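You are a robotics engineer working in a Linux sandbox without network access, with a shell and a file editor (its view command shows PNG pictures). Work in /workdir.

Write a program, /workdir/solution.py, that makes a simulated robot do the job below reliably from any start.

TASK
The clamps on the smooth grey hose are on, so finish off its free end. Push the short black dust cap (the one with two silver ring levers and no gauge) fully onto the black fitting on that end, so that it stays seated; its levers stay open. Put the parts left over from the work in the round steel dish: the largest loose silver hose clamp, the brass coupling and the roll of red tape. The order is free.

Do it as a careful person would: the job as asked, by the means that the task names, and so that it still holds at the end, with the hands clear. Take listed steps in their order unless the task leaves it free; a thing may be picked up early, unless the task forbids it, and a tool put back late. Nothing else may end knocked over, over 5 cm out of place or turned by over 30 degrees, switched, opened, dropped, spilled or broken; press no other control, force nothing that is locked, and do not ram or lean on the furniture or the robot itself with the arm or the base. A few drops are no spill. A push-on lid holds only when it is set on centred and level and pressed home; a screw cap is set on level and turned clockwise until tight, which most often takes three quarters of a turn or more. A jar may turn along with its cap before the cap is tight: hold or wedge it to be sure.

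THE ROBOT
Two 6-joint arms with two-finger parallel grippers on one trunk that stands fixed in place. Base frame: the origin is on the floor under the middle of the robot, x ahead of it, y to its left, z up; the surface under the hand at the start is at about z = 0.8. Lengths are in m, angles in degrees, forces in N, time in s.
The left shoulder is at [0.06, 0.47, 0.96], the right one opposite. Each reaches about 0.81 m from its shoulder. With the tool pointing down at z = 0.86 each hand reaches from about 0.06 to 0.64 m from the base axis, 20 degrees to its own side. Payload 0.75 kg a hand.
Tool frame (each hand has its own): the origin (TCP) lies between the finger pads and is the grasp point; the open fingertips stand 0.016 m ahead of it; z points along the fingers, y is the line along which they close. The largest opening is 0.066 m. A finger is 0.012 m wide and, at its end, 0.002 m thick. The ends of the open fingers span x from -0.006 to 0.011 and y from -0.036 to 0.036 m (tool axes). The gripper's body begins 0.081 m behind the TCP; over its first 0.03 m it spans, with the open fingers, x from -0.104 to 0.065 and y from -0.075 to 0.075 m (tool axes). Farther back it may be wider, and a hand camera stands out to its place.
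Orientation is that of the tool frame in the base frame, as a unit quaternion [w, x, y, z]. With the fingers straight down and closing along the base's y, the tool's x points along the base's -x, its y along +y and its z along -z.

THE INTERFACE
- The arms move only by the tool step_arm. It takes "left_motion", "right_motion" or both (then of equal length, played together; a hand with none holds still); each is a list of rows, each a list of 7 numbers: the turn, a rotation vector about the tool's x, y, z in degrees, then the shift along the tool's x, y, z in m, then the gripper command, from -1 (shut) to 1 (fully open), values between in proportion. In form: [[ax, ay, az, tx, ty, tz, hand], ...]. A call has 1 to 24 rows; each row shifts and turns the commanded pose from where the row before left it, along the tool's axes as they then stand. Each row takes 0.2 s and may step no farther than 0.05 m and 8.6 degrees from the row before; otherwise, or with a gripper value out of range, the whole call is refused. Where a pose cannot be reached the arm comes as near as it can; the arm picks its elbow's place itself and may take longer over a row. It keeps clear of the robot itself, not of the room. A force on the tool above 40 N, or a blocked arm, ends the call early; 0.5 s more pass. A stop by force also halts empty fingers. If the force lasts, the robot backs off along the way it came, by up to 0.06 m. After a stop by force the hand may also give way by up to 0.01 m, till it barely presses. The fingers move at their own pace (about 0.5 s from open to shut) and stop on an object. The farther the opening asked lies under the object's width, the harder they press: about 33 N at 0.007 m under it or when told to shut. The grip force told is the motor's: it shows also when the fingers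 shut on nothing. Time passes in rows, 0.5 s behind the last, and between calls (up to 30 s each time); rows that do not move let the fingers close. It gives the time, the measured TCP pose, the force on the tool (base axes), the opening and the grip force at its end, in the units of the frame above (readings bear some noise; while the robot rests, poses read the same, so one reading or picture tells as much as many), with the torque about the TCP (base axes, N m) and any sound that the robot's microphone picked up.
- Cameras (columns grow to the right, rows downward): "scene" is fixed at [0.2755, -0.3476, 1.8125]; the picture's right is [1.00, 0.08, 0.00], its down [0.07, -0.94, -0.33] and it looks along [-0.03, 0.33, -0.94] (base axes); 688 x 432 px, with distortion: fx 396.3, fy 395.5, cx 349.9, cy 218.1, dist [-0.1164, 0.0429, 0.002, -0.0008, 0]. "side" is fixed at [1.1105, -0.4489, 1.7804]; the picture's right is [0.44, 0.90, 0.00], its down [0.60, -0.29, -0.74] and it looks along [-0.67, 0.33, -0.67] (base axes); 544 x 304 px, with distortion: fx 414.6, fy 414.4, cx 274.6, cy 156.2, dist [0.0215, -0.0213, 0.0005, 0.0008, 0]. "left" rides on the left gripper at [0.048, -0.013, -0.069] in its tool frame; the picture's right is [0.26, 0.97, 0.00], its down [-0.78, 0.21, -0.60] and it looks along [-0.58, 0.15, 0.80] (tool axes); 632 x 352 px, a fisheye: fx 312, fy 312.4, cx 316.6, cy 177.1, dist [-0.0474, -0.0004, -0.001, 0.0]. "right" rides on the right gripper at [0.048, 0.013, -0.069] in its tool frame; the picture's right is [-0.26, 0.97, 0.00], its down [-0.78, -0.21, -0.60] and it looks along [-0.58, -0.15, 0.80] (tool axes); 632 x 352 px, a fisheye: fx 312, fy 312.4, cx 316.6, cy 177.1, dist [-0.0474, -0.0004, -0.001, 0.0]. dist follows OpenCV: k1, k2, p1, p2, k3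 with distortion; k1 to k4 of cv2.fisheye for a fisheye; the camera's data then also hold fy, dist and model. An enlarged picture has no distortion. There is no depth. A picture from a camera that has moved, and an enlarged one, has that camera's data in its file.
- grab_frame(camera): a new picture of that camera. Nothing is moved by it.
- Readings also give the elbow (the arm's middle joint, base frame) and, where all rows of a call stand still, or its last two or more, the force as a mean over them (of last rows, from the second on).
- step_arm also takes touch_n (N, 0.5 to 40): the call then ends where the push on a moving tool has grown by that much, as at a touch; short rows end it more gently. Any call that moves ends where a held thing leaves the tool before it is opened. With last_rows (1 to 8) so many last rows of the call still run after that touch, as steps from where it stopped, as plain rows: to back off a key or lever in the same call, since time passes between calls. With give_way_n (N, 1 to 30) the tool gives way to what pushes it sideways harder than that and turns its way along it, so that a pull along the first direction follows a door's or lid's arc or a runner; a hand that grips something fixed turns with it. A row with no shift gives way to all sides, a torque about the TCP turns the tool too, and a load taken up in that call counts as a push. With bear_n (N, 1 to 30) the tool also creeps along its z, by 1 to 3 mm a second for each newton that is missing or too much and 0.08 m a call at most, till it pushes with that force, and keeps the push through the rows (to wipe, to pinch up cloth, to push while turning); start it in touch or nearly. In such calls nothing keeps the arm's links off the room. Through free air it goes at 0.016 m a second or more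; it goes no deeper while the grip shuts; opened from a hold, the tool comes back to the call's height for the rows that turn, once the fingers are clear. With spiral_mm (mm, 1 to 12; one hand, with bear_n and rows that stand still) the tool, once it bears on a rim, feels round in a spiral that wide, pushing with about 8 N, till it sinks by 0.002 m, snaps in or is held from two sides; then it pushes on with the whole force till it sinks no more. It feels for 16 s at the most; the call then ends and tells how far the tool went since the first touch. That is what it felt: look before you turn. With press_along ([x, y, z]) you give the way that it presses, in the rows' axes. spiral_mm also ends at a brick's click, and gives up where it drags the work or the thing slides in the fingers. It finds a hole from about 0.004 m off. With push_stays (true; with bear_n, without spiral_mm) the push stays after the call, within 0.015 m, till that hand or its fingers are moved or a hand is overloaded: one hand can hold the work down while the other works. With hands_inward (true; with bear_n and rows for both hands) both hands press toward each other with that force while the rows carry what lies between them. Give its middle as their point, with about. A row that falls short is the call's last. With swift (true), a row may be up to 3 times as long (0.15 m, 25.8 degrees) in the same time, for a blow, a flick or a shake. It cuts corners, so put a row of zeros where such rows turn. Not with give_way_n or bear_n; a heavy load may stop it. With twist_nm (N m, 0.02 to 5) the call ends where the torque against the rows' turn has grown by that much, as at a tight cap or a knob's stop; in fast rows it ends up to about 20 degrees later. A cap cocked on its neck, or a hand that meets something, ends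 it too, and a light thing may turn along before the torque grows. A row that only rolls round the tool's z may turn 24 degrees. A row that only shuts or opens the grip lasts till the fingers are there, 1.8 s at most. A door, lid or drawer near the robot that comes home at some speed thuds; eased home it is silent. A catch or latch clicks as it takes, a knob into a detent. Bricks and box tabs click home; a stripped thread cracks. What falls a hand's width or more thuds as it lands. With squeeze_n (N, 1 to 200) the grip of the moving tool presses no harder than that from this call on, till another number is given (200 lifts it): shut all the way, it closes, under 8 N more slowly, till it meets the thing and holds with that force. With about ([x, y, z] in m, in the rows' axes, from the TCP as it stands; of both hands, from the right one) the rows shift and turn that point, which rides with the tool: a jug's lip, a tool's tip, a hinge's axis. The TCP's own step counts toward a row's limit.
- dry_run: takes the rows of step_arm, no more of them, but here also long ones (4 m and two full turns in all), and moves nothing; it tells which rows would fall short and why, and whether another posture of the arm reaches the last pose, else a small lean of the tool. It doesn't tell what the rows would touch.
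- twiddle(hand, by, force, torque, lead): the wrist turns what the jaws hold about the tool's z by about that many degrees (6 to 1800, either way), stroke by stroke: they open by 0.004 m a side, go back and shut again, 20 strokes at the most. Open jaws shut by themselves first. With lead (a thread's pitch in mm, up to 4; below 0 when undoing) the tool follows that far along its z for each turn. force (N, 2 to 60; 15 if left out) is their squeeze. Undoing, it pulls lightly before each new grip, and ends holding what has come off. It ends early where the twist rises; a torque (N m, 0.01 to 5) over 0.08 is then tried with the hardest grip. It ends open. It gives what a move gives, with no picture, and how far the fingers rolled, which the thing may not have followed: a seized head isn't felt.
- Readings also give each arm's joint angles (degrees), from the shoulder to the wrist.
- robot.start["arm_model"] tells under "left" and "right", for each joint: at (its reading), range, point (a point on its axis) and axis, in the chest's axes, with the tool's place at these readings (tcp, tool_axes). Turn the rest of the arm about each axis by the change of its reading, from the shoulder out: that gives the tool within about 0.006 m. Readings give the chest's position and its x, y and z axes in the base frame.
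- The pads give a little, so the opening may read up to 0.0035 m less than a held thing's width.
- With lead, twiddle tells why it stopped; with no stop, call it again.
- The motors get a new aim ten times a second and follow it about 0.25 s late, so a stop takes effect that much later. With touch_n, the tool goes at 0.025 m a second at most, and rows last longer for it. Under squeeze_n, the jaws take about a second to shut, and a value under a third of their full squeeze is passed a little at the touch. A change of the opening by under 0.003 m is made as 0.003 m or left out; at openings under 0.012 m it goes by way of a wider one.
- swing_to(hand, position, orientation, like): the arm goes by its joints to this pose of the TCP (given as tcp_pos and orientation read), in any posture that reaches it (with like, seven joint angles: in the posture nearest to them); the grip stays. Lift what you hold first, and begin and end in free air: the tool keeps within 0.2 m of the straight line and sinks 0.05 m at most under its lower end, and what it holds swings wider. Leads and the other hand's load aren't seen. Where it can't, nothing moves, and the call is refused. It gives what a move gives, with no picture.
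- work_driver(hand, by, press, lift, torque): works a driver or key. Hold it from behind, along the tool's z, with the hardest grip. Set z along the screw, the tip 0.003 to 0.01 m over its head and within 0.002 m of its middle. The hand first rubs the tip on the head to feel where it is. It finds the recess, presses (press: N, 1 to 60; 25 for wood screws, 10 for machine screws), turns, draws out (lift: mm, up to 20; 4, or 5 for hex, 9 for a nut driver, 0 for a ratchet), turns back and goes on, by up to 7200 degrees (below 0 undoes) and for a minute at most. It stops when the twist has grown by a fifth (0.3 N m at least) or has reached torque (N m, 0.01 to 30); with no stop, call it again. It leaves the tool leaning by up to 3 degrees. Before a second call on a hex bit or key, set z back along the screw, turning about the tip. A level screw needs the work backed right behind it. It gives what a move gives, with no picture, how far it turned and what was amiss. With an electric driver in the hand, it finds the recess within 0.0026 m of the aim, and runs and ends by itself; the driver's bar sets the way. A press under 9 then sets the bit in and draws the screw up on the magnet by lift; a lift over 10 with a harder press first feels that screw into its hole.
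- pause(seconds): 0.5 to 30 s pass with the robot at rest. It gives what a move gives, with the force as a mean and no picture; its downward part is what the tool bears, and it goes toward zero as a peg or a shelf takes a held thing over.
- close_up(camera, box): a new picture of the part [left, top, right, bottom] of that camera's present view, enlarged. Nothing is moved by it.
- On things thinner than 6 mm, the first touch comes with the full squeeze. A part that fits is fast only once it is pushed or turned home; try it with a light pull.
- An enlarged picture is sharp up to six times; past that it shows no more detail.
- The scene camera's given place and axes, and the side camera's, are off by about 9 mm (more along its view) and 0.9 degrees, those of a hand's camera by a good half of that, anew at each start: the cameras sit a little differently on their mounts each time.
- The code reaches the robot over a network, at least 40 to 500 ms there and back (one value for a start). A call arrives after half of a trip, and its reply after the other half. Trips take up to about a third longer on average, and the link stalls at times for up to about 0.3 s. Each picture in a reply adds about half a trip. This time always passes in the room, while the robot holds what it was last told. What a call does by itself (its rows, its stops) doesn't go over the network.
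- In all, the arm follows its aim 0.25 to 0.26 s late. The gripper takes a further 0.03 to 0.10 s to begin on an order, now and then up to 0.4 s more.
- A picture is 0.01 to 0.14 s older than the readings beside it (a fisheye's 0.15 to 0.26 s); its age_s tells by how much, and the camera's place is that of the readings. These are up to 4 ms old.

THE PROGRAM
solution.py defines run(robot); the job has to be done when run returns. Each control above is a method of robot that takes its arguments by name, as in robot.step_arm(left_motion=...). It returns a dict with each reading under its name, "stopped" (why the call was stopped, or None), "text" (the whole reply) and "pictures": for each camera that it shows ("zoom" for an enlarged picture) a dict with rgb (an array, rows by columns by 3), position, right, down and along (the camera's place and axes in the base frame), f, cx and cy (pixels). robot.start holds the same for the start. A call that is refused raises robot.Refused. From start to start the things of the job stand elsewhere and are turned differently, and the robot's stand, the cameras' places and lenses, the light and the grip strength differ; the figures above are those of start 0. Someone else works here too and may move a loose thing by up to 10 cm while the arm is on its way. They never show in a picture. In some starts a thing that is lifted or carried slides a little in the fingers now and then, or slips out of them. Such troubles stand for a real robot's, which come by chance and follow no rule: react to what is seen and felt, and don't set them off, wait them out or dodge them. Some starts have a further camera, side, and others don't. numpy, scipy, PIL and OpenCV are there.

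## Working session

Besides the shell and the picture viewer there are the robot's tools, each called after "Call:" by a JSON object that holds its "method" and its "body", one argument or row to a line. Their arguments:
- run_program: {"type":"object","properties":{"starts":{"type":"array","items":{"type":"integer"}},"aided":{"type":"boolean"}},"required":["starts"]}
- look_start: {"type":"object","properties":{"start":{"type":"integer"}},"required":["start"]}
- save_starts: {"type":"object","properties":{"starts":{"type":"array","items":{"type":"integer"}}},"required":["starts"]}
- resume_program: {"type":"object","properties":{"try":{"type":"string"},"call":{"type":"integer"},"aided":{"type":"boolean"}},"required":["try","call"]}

Start 0 reads:
clock: 0.0
left_tcp_pos: [0.3441, 0.0853, 1.0272]
left_orientation: [-0.003, 0.0, 1.0, 0.005]
left_ft_force: [-0.4, -0.1, 1.7]
left_torque: [0.07, 0.03, -0.04]
left_gripper_width: 0.0661
left_gripper_force: 0.1
left_joint angles: [53.6, 25.2, 0.0, 60.9, 0.0, 94.7, 53.5]
left_elbow: [0.1679, 0.324, 1.206]
right_tcp_pos: [0.3649, -0.2047, 1.0279]
right_orientation: [-0.004, -0.001, 1.0, -0.004]
right_ft_force: [0.3, 1.0, 0.5]
right_torque: [-0.01, 0.06, 0.02]
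right_gripper_width: 0.0661
right_gripper_force: 0.1
right_joint angles: [41.0, 9.3, 0.0, 84.3, 0.0, 87.1, 40.9]
right_elbow: [0.141, -0.4, 1.2471]
chest position: [-0.0001, 0.0, 0.9599]
chest axes: [[1.0, 0.0, 0.0], [0.0, 1.0, 0.0], [0.0, 0.0, 1.0]]
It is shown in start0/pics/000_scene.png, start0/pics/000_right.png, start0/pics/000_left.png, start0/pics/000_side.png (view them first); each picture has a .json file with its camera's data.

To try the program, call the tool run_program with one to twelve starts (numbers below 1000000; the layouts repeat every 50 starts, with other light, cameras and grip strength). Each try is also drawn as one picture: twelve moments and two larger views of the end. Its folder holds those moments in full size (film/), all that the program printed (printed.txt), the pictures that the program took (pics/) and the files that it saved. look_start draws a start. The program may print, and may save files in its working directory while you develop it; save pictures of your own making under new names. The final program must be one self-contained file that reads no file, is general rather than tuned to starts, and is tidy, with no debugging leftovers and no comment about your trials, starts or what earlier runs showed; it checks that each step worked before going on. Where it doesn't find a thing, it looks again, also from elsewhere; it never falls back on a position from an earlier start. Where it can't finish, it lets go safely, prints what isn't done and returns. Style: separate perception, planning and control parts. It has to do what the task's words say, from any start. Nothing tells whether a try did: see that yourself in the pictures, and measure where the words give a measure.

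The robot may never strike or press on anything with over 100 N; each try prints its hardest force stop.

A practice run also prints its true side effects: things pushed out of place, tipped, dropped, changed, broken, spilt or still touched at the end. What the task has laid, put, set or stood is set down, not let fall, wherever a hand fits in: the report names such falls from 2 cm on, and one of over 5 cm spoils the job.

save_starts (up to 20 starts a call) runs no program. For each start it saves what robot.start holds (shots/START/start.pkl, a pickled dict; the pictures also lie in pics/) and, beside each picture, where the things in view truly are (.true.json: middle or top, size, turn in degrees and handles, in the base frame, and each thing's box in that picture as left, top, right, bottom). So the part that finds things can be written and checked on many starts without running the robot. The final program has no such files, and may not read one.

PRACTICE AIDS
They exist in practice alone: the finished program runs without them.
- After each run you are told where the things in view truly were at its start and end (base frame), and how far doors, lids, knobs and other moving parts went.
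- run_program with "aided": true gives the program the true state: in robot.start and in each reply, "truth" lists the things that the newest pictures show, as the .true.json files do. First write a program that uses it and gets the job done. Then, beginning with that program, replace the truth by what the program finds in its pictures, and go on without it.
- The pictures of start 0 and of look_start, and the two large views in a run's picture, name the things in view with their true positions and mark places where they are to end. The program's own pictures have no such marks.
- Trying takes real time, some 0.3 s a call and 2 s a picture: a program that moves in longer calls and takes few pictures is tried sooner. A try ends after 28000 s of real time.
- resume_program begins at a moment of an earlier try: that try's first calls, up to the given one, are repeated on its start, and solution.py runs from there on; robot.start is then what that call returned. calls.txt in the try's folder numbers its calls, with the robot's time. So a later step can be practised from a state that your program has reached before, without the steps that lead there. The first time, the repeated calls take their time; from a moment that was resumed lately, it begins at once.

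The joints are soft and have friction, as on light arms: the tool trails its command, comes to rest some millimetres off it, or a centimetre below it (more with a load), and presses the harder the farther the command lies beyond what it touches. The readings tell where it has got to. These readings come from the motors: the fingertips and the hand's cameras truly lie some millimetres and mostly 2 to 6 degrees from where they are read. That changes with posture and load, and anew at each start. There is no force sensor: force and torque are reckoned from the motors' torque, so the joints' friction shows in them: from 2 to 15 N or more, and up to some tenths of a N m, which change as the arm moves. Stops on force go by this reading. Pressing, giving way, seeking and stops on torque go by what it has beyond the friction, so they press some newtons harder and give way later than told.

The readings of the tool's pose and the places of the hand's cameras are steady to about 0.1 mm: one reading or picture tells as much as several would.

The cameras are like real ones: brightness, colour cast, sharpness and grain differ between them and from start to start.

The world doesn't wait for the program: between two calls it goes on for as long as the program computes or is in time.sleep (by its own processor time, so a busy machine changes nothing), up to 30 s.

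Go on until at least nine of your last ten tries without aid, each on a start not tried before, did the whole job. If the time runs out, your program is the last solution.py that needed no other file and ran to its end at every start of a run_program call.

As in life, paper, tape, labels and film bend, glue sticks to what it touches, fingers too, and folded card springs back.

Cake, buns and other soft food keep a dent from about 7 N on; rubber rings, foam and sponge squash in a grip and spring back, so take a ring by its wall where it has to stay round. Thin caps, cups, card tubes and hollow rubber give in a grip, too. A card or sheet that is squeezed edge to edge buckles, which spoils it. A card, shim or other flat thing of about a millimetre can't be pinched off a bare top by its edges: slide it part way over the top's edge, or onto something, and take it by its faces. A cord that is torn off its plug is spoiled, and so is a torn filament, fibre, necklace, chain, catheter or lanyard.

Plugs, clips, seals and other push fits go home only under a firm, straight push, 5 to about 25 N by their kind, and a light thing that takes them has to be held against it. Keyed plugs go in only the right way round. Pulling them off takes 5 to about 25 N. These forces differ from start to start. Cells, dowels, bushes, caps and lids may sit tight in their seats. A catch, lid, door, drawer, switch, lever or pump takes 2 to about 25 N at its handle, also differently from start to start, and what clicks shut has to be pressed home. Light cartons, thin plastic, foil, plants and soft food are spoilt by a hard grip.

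```bash
cd /workdir; ls -laR . | head -50; cat start0/pics/*.json; nproc; free -g; python3 -c "import cv2, scipy, numpy; print(cv2.__version__, scipy.__version__, numpy.__version__)"; pip list 2>/dev/null
```

```text
.:
total 16
drwxr-xr-x  4 agent agent 4096 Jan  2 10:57 .
drwxr-xr-x 22 root  root  4096 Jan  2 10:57 ..
drwxr-xr-x  2 agent agent 4096 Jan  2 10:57 pics
drwxr-xr-x  3 agent agent 4096 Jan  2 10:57 start0

./pics:
total 8
drwxr-xr-x 2 agent agent 4096 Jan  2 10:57 .
drwxr-xr-x 4 agent agent 4096 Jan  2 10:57 ..

./start0:
total 12
drwxr-xr-x 3 agent agent 4096 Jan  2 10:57 .
drwxr-xr-x 4 agent agent 4096 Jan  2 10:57 ..
drwxr-xr-x 2 agent agent 4096 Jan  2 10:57 pics

./start0/pics:
total 1424
drwxr-xr-x 2 agent agent   4096 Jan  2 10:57 .
drwxr-xr-x 3 agent agent   4096 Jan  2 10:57 ..
-rw-r--r-- 1 agent agent    270 Jan  1  1970 000_left.json
-rw-r--r-- 1 agent agent 339277 Jan  1  1970 000_left.png
-rw-r--r-- 1 agent agent    274 Jan  1  1970 000_right.json
-rw-r--r-- 1 agent agent 333400 Jan  1  1970 000_right.png
-rw-r--r-- 1 agent agent    273 Jan  1  1970 000_scene.json
-rw-r--r-- 1 agent agent 490180 Jan  1  1970 000_scene.png
-rw-r--r-- 1 agent agent    276 Jan  1  1970 000_side.json
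-rw-r--r-- 1 agent agent 265105 Jan  1  1970 000_side.png
{"position": [0.2976, 0.0713, 1.0957], "right": [-0.2581, 0.966, 0.0126], "down": [0.7795, 0.2005, 0.5934], "along": [0.5708, 0.163, -0.8048], "f": 312.0, "cx": 316.6, "cy": 177.1, "fy": 312.4, "dist": [-0.0474, -0.0004, -0.001, 0.0], "model": "fisheye", "age_s": 0.189}{"position": [0.3191, -0.1928, 1.0973], "right": [0.253, 0.9674, -0.0096], "down": [0.7811, -0.1983, 0.5921], "along": [0.5709, -0.1573, -0.8058], "f": 312.0, "cx": 316.6, "cy": 177.1, "fy": 312.4, "dist": [-0.0474, -0.0004, -0.001, 0.0], "model": "fisheye", "age_s": 0.185}{"position": [0.2755, -0.3476, 1.8125], "right": [0.997, 0.0778, 0.0], "down": [0.0734, -0.9404, -0.332], "along": [-0.0258, 0.331, -0.9433], "f": 396.3, "cx": 349.9, "cy": 218.1, "fy": 395.5, "dist": [-0.1164, 0.0429, 0.002, -0.0008, 0], "model": "radial", "age_s": 0.051}{"position": [1.1105, -0.4489, 1.7804], "right": [0.4398, 0.8981, 0.0], "down": [0.6016, -0.2946, -0.7424], "along": [-0.6668, 0.3265, -0.6699], "f": 414.6, "cx": 274.6, "cy": 156.2, "fy": 414.4, "dist": [0.0215, -0.0213, 0.0005, 0.0008, 0], "model": "radial", "age_s": 0.052}2
               total        used        free      shared  buff/cache   available
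Mem:               3           0           3           0           0           3
Swap:              0           0           0
4.12.0 1.16.1 2.3.5
```

View /workdir/start0/pics/000_scene.png

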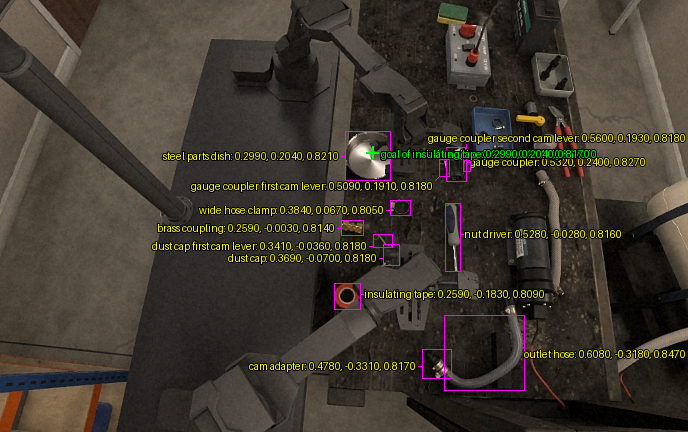

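View /workdir/start0/pics/000_right.png

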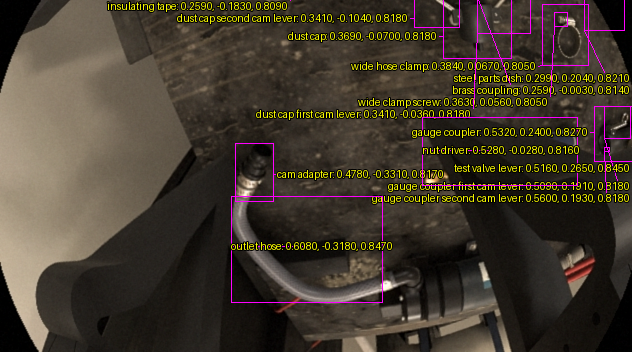

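View /workdir/start0/pics/000_left.png

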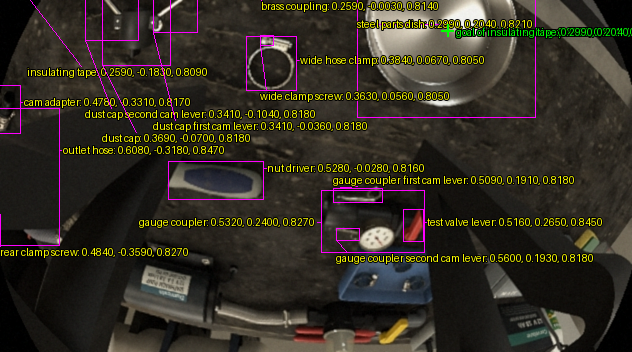

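View /workdir/start0/pics/000_side.png

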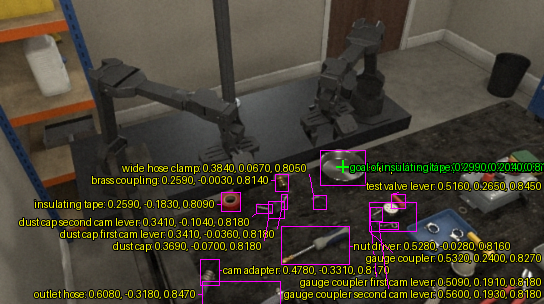

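Call:
{"method": "save_starts", "body": {
  "starts": [0,1,2,3,4,5,6,7,8,9,10,11,12,13,14,15,16,17,18,19]
}}

```text
shots/0: start.pkl, pics/000_scene.true.json, pics/000_right.true.json, pics/000_left.true.json, pics/000_side.true.json
shots/1: start.pkl, pics/000_scene.true.json, pics/000_right.true.json, pics/000_left.true.json, pics/000_side.true.json
shots/2: start.pkl, pics/000_scene.true.json, pics/000_right.true.json, pics/000_left.true.json, pics/000_side.true.json
shots/3: start.pkl, pics/000_scene.true.json, pics/000_right.true.json, pics/000_left.true.json, pics/000_side.true.json
shots/4: start.pkl, pics/000_scene.true.json, pics/000_right.true.json, pics/000_left.true.json, pics/000_side.true.json
shots/5: start.pkl, pics/000_scene.true.json, pics/000_right.true.json, pics/000_left.true.json, pics/000_side.true.json
shots/6: start.pkl, pics/000_scene.true.json, pics/000_right.true.json, pics/000_left.true.json, pics/000_side.true.json
shots/7: start.pkl, pics/000_scene.true.json, pics/000_right.true.json, pics/000_left.true.json, pics/000_side.true.json
shots/8: start.pkl, pics/000_scene.true.json, pics/000_right.true.json, pics/000_left.true.json, pics/000_side.true.json
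shots/9: start.pkl, pics/000_scene.true.json, pics/000_right.true.json, pics/000_left.true.json, pics/000_side.true.json
shots/10: start.pkl, pics/000_scene.true.json, pics/000_right.true.json, pics/000_left.true.json, pics/000_side.true.json
shots/11: start.pkl, pics/000_scene.true.json, pics/000_right.true.json, pics/000_left.true.json, pics/000_side.true.json
shots/12: start.pkl, pics/000_scene.true.json, pics/000_right.true.json, pics/000_left.true.json, pics/000_side.true.json
shots/13: start.pkl, pics/000_scene.true.json, pics/000_right.true.json, pics/000_left.true.json, pics/000_side.true.json
shots/14: start.pkl, pics/000_scene.true.json, pics/000_right.true.json, pics/000_left.true.json, pics/000_side.true.json
shots/15: start.pkl, pics/000_scene.true.json, pics/000_right.true.json, pics/000_left.true.json, pics/000_side.true.json
shots/16: start.pkl, pics/000_scene.true.json, pics/000_right.true.json, pics/000_left.true.json, pics/000_side.true.json
shots/17: start.pkl, pics/000_scene.true.json, pics/000_right.true.json, pics/000_left.true.json, pics/000_side.true.json
shots/18: start.pkl, pics/000_scene.true.json, pics/000_right.true.json, pics/000_left.true.json, pics/000_side.true.json
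shots/19: start.pkl, pics/000_scene.true.json, pics/000_right.true.json, pics/000_left.true.json, pics/000_side.true.json
```

```bash
cd /workdir; ls -R shots/0; cat shots/0/pics/000_scene.true.json; echo; python3 -c "
import pickle
d=pickle.load(open('shots/0/start.pkl','rb'))
for k,v in d.items():
    if k=='pictures':
        for c,p in v.items(): print(c,{a:(b if a!='rgb' else b.shape) for a,b in p.items()})
    else: print(k,v)
"; python3 -c "import torch" ; python3 -c "import sklearn"; python3 -c "import numba"; which gcc g++ cc clang; python3 --version; lscpu | head -40
```

```text
shots/0:
pics
start.pkl

shots/0/pics:
000_left.json
000_left.png
000_left.true.json
000_right.json
000_right.png
000_right.true.json
000_scene.json
000_scene.png
000_scene.true.json
000_side.json
000_side.png
000_side.true.json
{"time_s": 0.0, "things": [{"name": "wide hose clamp", "centre": [0.384, 0.067, 0.805], "size": [0.05, 0.044, 0.011], "yaw": 178.0, "tilt": 0, "foot_top_z": [0.8, 0.811], "box": [390, 200, 410, 215]}, {"name": "steel parts dish", "centre": [0.299, 0.204, 0.821], "size": [0.15, 0.146, 0.042], "yaw": 78.0, "tilt": 0, "foot_top_z": [0.8, 0.842], "box": [345, 131, 390, 180]}, {"name": "cam adapter", "centre": [0.478, -0.331, 0.817], "size": [0.039, 0.036, 0.066], "yaw": -132.0, "tilt": 87, "foot_top_z": [0.795, 0.839], "box": [422, 349, 451, 378]}, {"name": "brass coupling", "centre": [0.259, -0.003, 0.814], "size": [0.052, 0.031, 0.027], "yaw": -8.0, "tilt": 0, "foot_top_z": [0.8, 0.827], "box": [341, 220, 363, 235]}, {"name": "insulating tape", "centre": [0.259, -0.183, 0.809], "size": [0.062, 0.062, 0.019], "yaw": 72.0, "tilt": 0, "foot_top_z": [0.8, 0.819], "box": [334, 283, 360, 309]}, {"name": "wide clamp screw", "centre": [0.363, 0.056, 0.805], "moves": "turns",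 "axis": [0.03, 1.0, 0.0], "pivot": [0.363, 0.053, 0.805], "now": -0.0, "shut_open": [0.0, 720.0]}, {"name": "dust cap second cam lever", "centre": [0.341, -0.104, 0.818], "handles": [[0.331, -0.116, 0.818]], "moves": "turns", "axis": [0.0, 0.0, -1.0], "pivot": [0.356, -0.09, 0.818], "now": 125.0, "shut_open": [0.0, 125.0]}, {"name": "dust cap first cam lever", "centre": [0.341, -0.036, 0.818], "handles": [[0.331, -0.024, 0.818]], "moves": "turns", "axis": [0.0, 0.0, 1.0], "pivot": [0.356, -0.049, 0.818], "now": 125.0, "shut_open": [0.0, 125.0], "box": [373, 234, 392, 247]}, {"name": "dust cap", "centre": [0.369, -0.07, 0.818], "size": [0.037, 0.037, 0.048], "yaw": 90.0, "tilt": 90, "foot_top_z": [0.8, 0.837], "box": [383, 244, 399, 265]}, {"name": "rear clamp screw", "centre": [0.484, -0.359, 0.827], "moves": "turns", "axis": [0.12, 0.21, -0.97], "pivot": [0.484, -0.36, 0.829], "now": 0.0, "shut_open": [0.0, 1980.0]}, {"name": "gauge coupler first cam lever", "centre": [0.509, 0.191, 0.818], "handles": [[0.507, 0.206, 0.818]], "moves": "turns", "axis": [0.0, 0.0, 1.0], "pivot": [0.515, 0.17, 0.818], "now": 0.0, "shut_open": [0.0, 125.0], "box": [439, 159, 449, 176]}, {"name": "nut driver", "centre": [0.528, -0.028, 0.816], "size": [0.224, 0.032, 0.032], "yaw": 94.0, "tilt": 0, "foot_top_z": [0.8, 0.832], "box": [445, 203, 460, 271]}, {"name": "test valve lever", "centre": [0.516, 0.265, 0.845], "handles": [[0.501, 0.264, 0.845]], "moves": "turns", "axis": [0.0, 0.0, -1.0], "pivot": [0.531, 0.266, 0.838], "now": 0.0, "shut_open": [0.0, 90.0]}, {"name": "gauge coupler", "centre": [0.532, 0.24, 0.827], "size": [0.041, 0.054, 0.16], "yaw": -177.0, "tilt": 90, "foot_top_z": [0.8, 0.853], "box": [446, 147, 466, 181]}, {"name": "gauge coupler second cam lever", "centre": [0.56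, 0.193, 0.818], "handles": [[0.56, 0.208, 0.818]], "moves": "turns", "axis": [0.0, 0.0, -1.0], "pivot": [0.556, 0.173, 0.818], "now": 0.0, "shut_open": [0.0, 125.0], "box": [463, 160, 470, 171]}, {"name": "outlet hose", "centre": [0.608, -0.318, 0.847], "corners": [[0.507, -0.351, 0.819], [0.551, -0.374, 0.822], [0.662, -0.289, 0.867], [0.652, -0.214, 0.866]], "top_z": 0.869, "box": [444, 315, 524, 390]}]}
stopped None
text clock: 0.0
left_tcp_pos: [0.3441, 0.0853, 1.0272]
left_orientation: [-0.003, 0.0, 1.0, 0.005]
left_ft_force: [-0.4, -0.1, 1.7]
left_torque: [0.07, 0.03, -0.04]
left_gripper_width: 0.0661
left_gripper_force: 0.1
left_joint angles: [53.6, 25.2, 0.0, 60.9, 0.0, 94.7, 53.5]
left_elbow: [0.1679, 0.324, 1.206]
right_tcp_pos: [0.3649, -0.2047, 1.0279]
right_orientation: [-0.004, -0.001, 1.0, -0.004]
right_ft_force: [0.3, 1.0, 0.5]
right_torque: [-0.01, 0.06, 0.02]
right_gripper_width: 0.0661
right_gripper_force: 0.1
right_joint angles: [41.0, 9.3, 0.0, 84.3, 0.0, 87.1, 40.9]
right_elbow: [0.141, -0.4, 1.2471]
chest position: [-0.0001, 0.0, 0.9599]
chest axes: [[1.0, 0.0, 0.0], [0.0, 1.0, 0.0], [0.0, 0.0, 1.0]]
clock 0.0
left_tcp_pos [0.3441, 0.0853, 1.0272]
left_orientation [-0.003, 0.0, 1.0, 0.005]
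left_ft_force [-0.4, -0.1, 1.7]
left_torque [0.07, 0.03, -0.04]
left_gripper_width 0.0661
left_gripper_force 0.1
left_joint angles [53.6, 25.2, 0.0, 60.9, 0.0, 94.7, 53.5]
left_elbow [0.1679, 0.324, 1.206]
right_tcp_pos [0.3649, -0.2047, 1.0279]
right_orientation [-0.004, -0.001, 1.0, -0.004]
right_ft_force [0.3, 1.0, 0.5]
right_torque [-0.01, 0.06, 0.02]
right_gripper_width 0.0661
right_gripper_force 0.1
right_joint angles [41.0, 9.3, 0.0, 84.3, 0.0, 87.1, 40.9]
right_elbow [0.141, -0.4, 1.2471]
chest position [-0.0001, 0.0, 0.9599]
chest axes [[1.0, 0.0, 0.0], [0.0, 1.0, 0.0], [0.0, 0.0, 1.0]]
scene {'position': array([ 0.2755, -0.3476,  1.8125]), 'right': array([0.997 , 0.0778, 0.    ]), 'down': array([ 0.0734, -0.9404, -0.332 ]), 'along': array([-0.0258,  0.331 , -0.9433]), 'f': 396.3, 'cx': 349.9, 'cy': 218.1, 'fy': 395.5, 'dist': array([-0.1164,  0.0429,  0.002 , -0.0008,  0.    ]), 'model': 'radial', 'age_s': 0.051, 'rgb': (432, 688, 3)}
right {'position': array([ 0.3191, -0.1928,  1.0973]), 'right': array([ 0.253 ,  0.9674, -0.0096]), 'down': array([ 0.7811, -0.1983,  0.5921]), 'along': array([ 0.5709, -0.1573, -0.8058]), 'f': 312.0, 'cx': 316.6, 'cy': 177.1, 'fy': 312.4, 'dist': array([-0.0474, -0.0004, -0.001 ,  0.    ]), 'model': 'fisheye', 'age_s': 0.185, 'rgb': (352, 632, 3)}
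left {'position': array([0.2976, 0.0713, 1.0957]), 'right': array([-0.2581,  0.966 ,  0.0126]), 'down': array([0.7795, 0.2005, 0.5934]), 'along': array([ 0.5708,  0.163 , -0.8048]), 'f': 312.0, 'cx': 316.6, 'cy': 177.1, 'fy': 312.4, 'dist': array([-0.0474, -0.0004, -0.001 ,  0.    ]), 'model': 'fisheye', 'age_s': 0.189, 'rgb': (352, 632, 3)}
side {'position': array([ 1.1105, -0.4489,  1.7804]), 'right': array([0.4398, 0.8981, 0.    ]), 'down': array([ 0.6016, -0.2946, -0.7424]), 'along': array([-0.6668,  0.3265, -0.6699]), 'f': 414.6, 'cx': 274.6, 'cy': 156.2, 'fy': 414.4, 'dist': array([ 0.0215, -0.0213,  0.0005,  0.0008,  0.    ]), 'model': 'radial', 'age_s': 0.052, 'rgb': (304, 544, 3)}
arm_model {'left': {'at': [53.59, 25.17, 0.0, 60.86, -0.01, 94.73, 53.54], 'range': [[-175.0, 175.0], [-104.0, 70.0], [0.0, 0.0], [2.0, 178.0], [-175.0, 175.0], [-105.0, 126.0], [-175.0, 175.0]], 'point': [[0.06, 0.47, -0.0481], [0.06, 0.47, 0.0], [0.06, 0.47, 0.0], [0.1677, 0.3239, 0.2462], [0.2862, 0.1634, 0.26], [0.3454, 0.0831, 0.2669], [0.3446, 0.0842, 0.1622]], 'axis': [[0.0, 0.0, -1.0], [0.8047, 0.5936, 0.0], [0.0, 0.0, 0.0], [0.8047, 0.5936, 0.0], [-0.5922, 0.8028, -0.0691], [0.8047, 0.5936, 0.0002], [0.0078, -0.0108, 0.9999]], 'slides': [False, False, False, False, False, False, False], 'tcp': [0.3439, 0.0853, 0.0672], 'tool_axes': [[-1.0, -0.0001, 0.007], [0.0, 0.9999, 0.0109], [-0.007, 0.0108, -0.9999]]}, 'right': {'at': [41.04, 9.25, 0.0, 84.35, -0.02, 87.1, 40.94], 'range': [[-175.0, 175.0], [-104.0, 70.0], [0.0, 0.0], [2.0, 178.0], [-175.0, 175.0], [-105.0, 126.0], [-175.0, 175.0]], 'point': [[0.06, -0.47, -0.048], [0.06, -0.47, 0.0], [0.06, -0.47, 0.0], [0.1407, -0.3997, 0.2865], [0.2913, -0.2687, 0.274], [0.3665, -0.2031, 0.2677], [0.3656, -0.204, 0.1629]], 'axis': [[0.0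, 0.0, 1.0], [-0.6566, 0.7542, 0.0], [0.0, 0.0, 0.0], [-0.6566, 0.7542, 0.0], [0.7527, 0.6553, -0.0628], [-0.6567, 0.7542, -0.0003], [-0.009, -0.0082, -0.9999]], 'slides': [False, False, False, False, False, False, False], 'tcp': [0.3648, -0.2048, 0.0679], 'tool_axes': [[-1.0, -0.001, 0.0082], [-0.001, 1.0, -0.0082], [-0.0082, -0.0082, -0.9999]]}}
Python 3.13.15Traceback (most recent call last):
  File "<string>", line 1, in <module>
    import torch
ModuleNotFoundError: No module named 'torch'
Traceback (most recent call last):
  File "<string>", line 1, in <module>
    import sklearn
ModuleNotFoundError: No module named 'sklearn'
Traceback (most recent call last):
  File "<string>", line 1, in <module>
    import numba
ModuleNotFoundError: No module named 'numba'
which: no gcc in (/usr/local/sbin:/usr/local/bin:/usr/sbin:/usr/bin:/sbin:/bin)
which: no g++ in (/usr/local/sbin:/usr/local/bin:/usr/sbin:/usr/bin:/sbin:/bin)
which: no cc in (/usr/local/sbin:/usr/local/bin:/usr/sbin:/usr/bin:/sbin:/bin)
which: no clang in (/usr/local/sbin:/usr/local/bin:/usr/sbin:/usr/bin:/sbin:/bin)
bash: lscpu: command not found
```

Call:
{"method": "save_starts", "body": {
  "starts": [20,21,22,23,24,25,26,27,28,29,30,31,32,33,34,35,36,37,38,39]
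}}

```text
shots/20: start.pkl, pics/000_scene.true.json, pics/000_right.true.json, pics/000_left.true.json, pics/000_side.true.json
shots/21: start.pkl, pics/000_scene.true.json, pics/000_right.true.json, pics/000_left.true.json, pics/000_side.true.json
shots/22: start.pkl, pics/000_scene.true.json, pics/000_right.true.json, pics/000_left.true.json, pics/000_side.true.json
shots/23: start.pkl, pics/000_scene.true.json, pics/000_right.true.json, pics/000_left.true.json, pics/000_side.true.json
shots/24: start.pkl, pics/000_scene.true.json, pics/000_right.true.json, pics/000_left.true.json, pics/000_side.true.json
shots/25: start.pkl, pics/000_scene.true.json, pics/000_right.true.json, pics/000_left.true.json, pics/000_side.true.json
shots/26: start.pkl, pics/000_scene.true.json, pics/000_right.true.json, pics/000_left.true.json, pics/000_side.true.json
shots/27: start.pkl, pics/000_scene.true.json, pics/000_right.true.json, pics/000_left.true.json, pics/000_side.true.json
shots/28: start.pkl, pics/000_scene.true.json, pics/000_right.true.json, pics/000_left.true.json, pics/000_side.true.json
shots/29: start.pkl, pics/000_scene.true.json, pics/000_right.true.json, pics/000_left.true.json, pics/000_side.true.json
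shots/30: start.pkl, pics/000_scene.true.json, pics/000_right.true.json, pics/000_left.true.json, pics/000_side.true.json
shots/31: start.pkl, pics/000_scene.true.json, pics/000_right.true.json, pics/000_left.true.json, pics/000_side.true.json
shots/32: start.pkl, pics/000_scene.true.json, pics/000_right.true.json, pics/000_left.true.json, pics/000_side.true.json
shots/33: start.pkl, pics/000_scene.true.json, pics/000_right.true.json, pics/000_left.true.json, pics/000_side.true.json
shots/34: start.pkl, pics/000_scene.true.json, pics/000_right.true.json, pics/000_left.true.json, pics/000_side.true.json
shots/35: start.pkl, pics/000_scene.true.json, pics/000_right.true.json, pics/000_left.true.json, pics/000_side.true.json
shots/36: start.pkl, pics/000_scene.true.json, pics/000_right.true.json, pics/000_left.true.json, pics/000_side.true.json
shots/37: start.pkl, pics/000_scene.true.json, pics/000_right.true.json, pics/000_left.true.json, pics/000_side.true.json
shots/38: start.pkl, pics/000_scene.true.json, pics/000_right.true.json, pics/000_left.true.json, pics/000_side.true.json
shots/39: start.pkl, pics/000_scene.true.json, pics/000_right.true.json, pics/000_left.true.json, pics/000_side.true.json
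```

```bash
cd /workdir; mkdir -p v tools; cat > tools/mont.py <<'E'
import sys,cv2,numpy as np
def mont(ims,cols,out):
    h=max(i.shape[0] for i in ims); w=max(i.shape[1] for i in ims)
    rows=(len(ims)+cols-1)//cols
    M=np.zeros((rows*h,cols*w,3),np.uint8)
    for k,i in enumerate(ims):
        if i.ndim==2: i=cv2.cvtColor(i,cv2.COLOR_GRAY2BGR)
        M[k//cols*h:k//cols*h+i.shape[0],k%cols*w:k%cols*w+i.shape[1]]=i
    cv2.imwrite(out,M)
def lab(i,t):
    i=np.ascontiguousarray(i); cv2.putText(i,str(t),(4,16),0,0.5,(0,255,255),1); return i
if __name__=='__main__':
    mont([lab(cv2.imread(f),f[-34:]) for f in sys.argv[3:]],int(sys.argv[2]),sys.argv[1])
E
python3 tools/mont.py v/a.png 3 shots/{0,1,2,3,4,5,6,7,8}/pics/000_scene.png; python3 tools/mont.py v/b.png 3 shots/{9,10,11,12,13,14,15,16,17}/pics/000_scene.png
```

```text
(no output)
```

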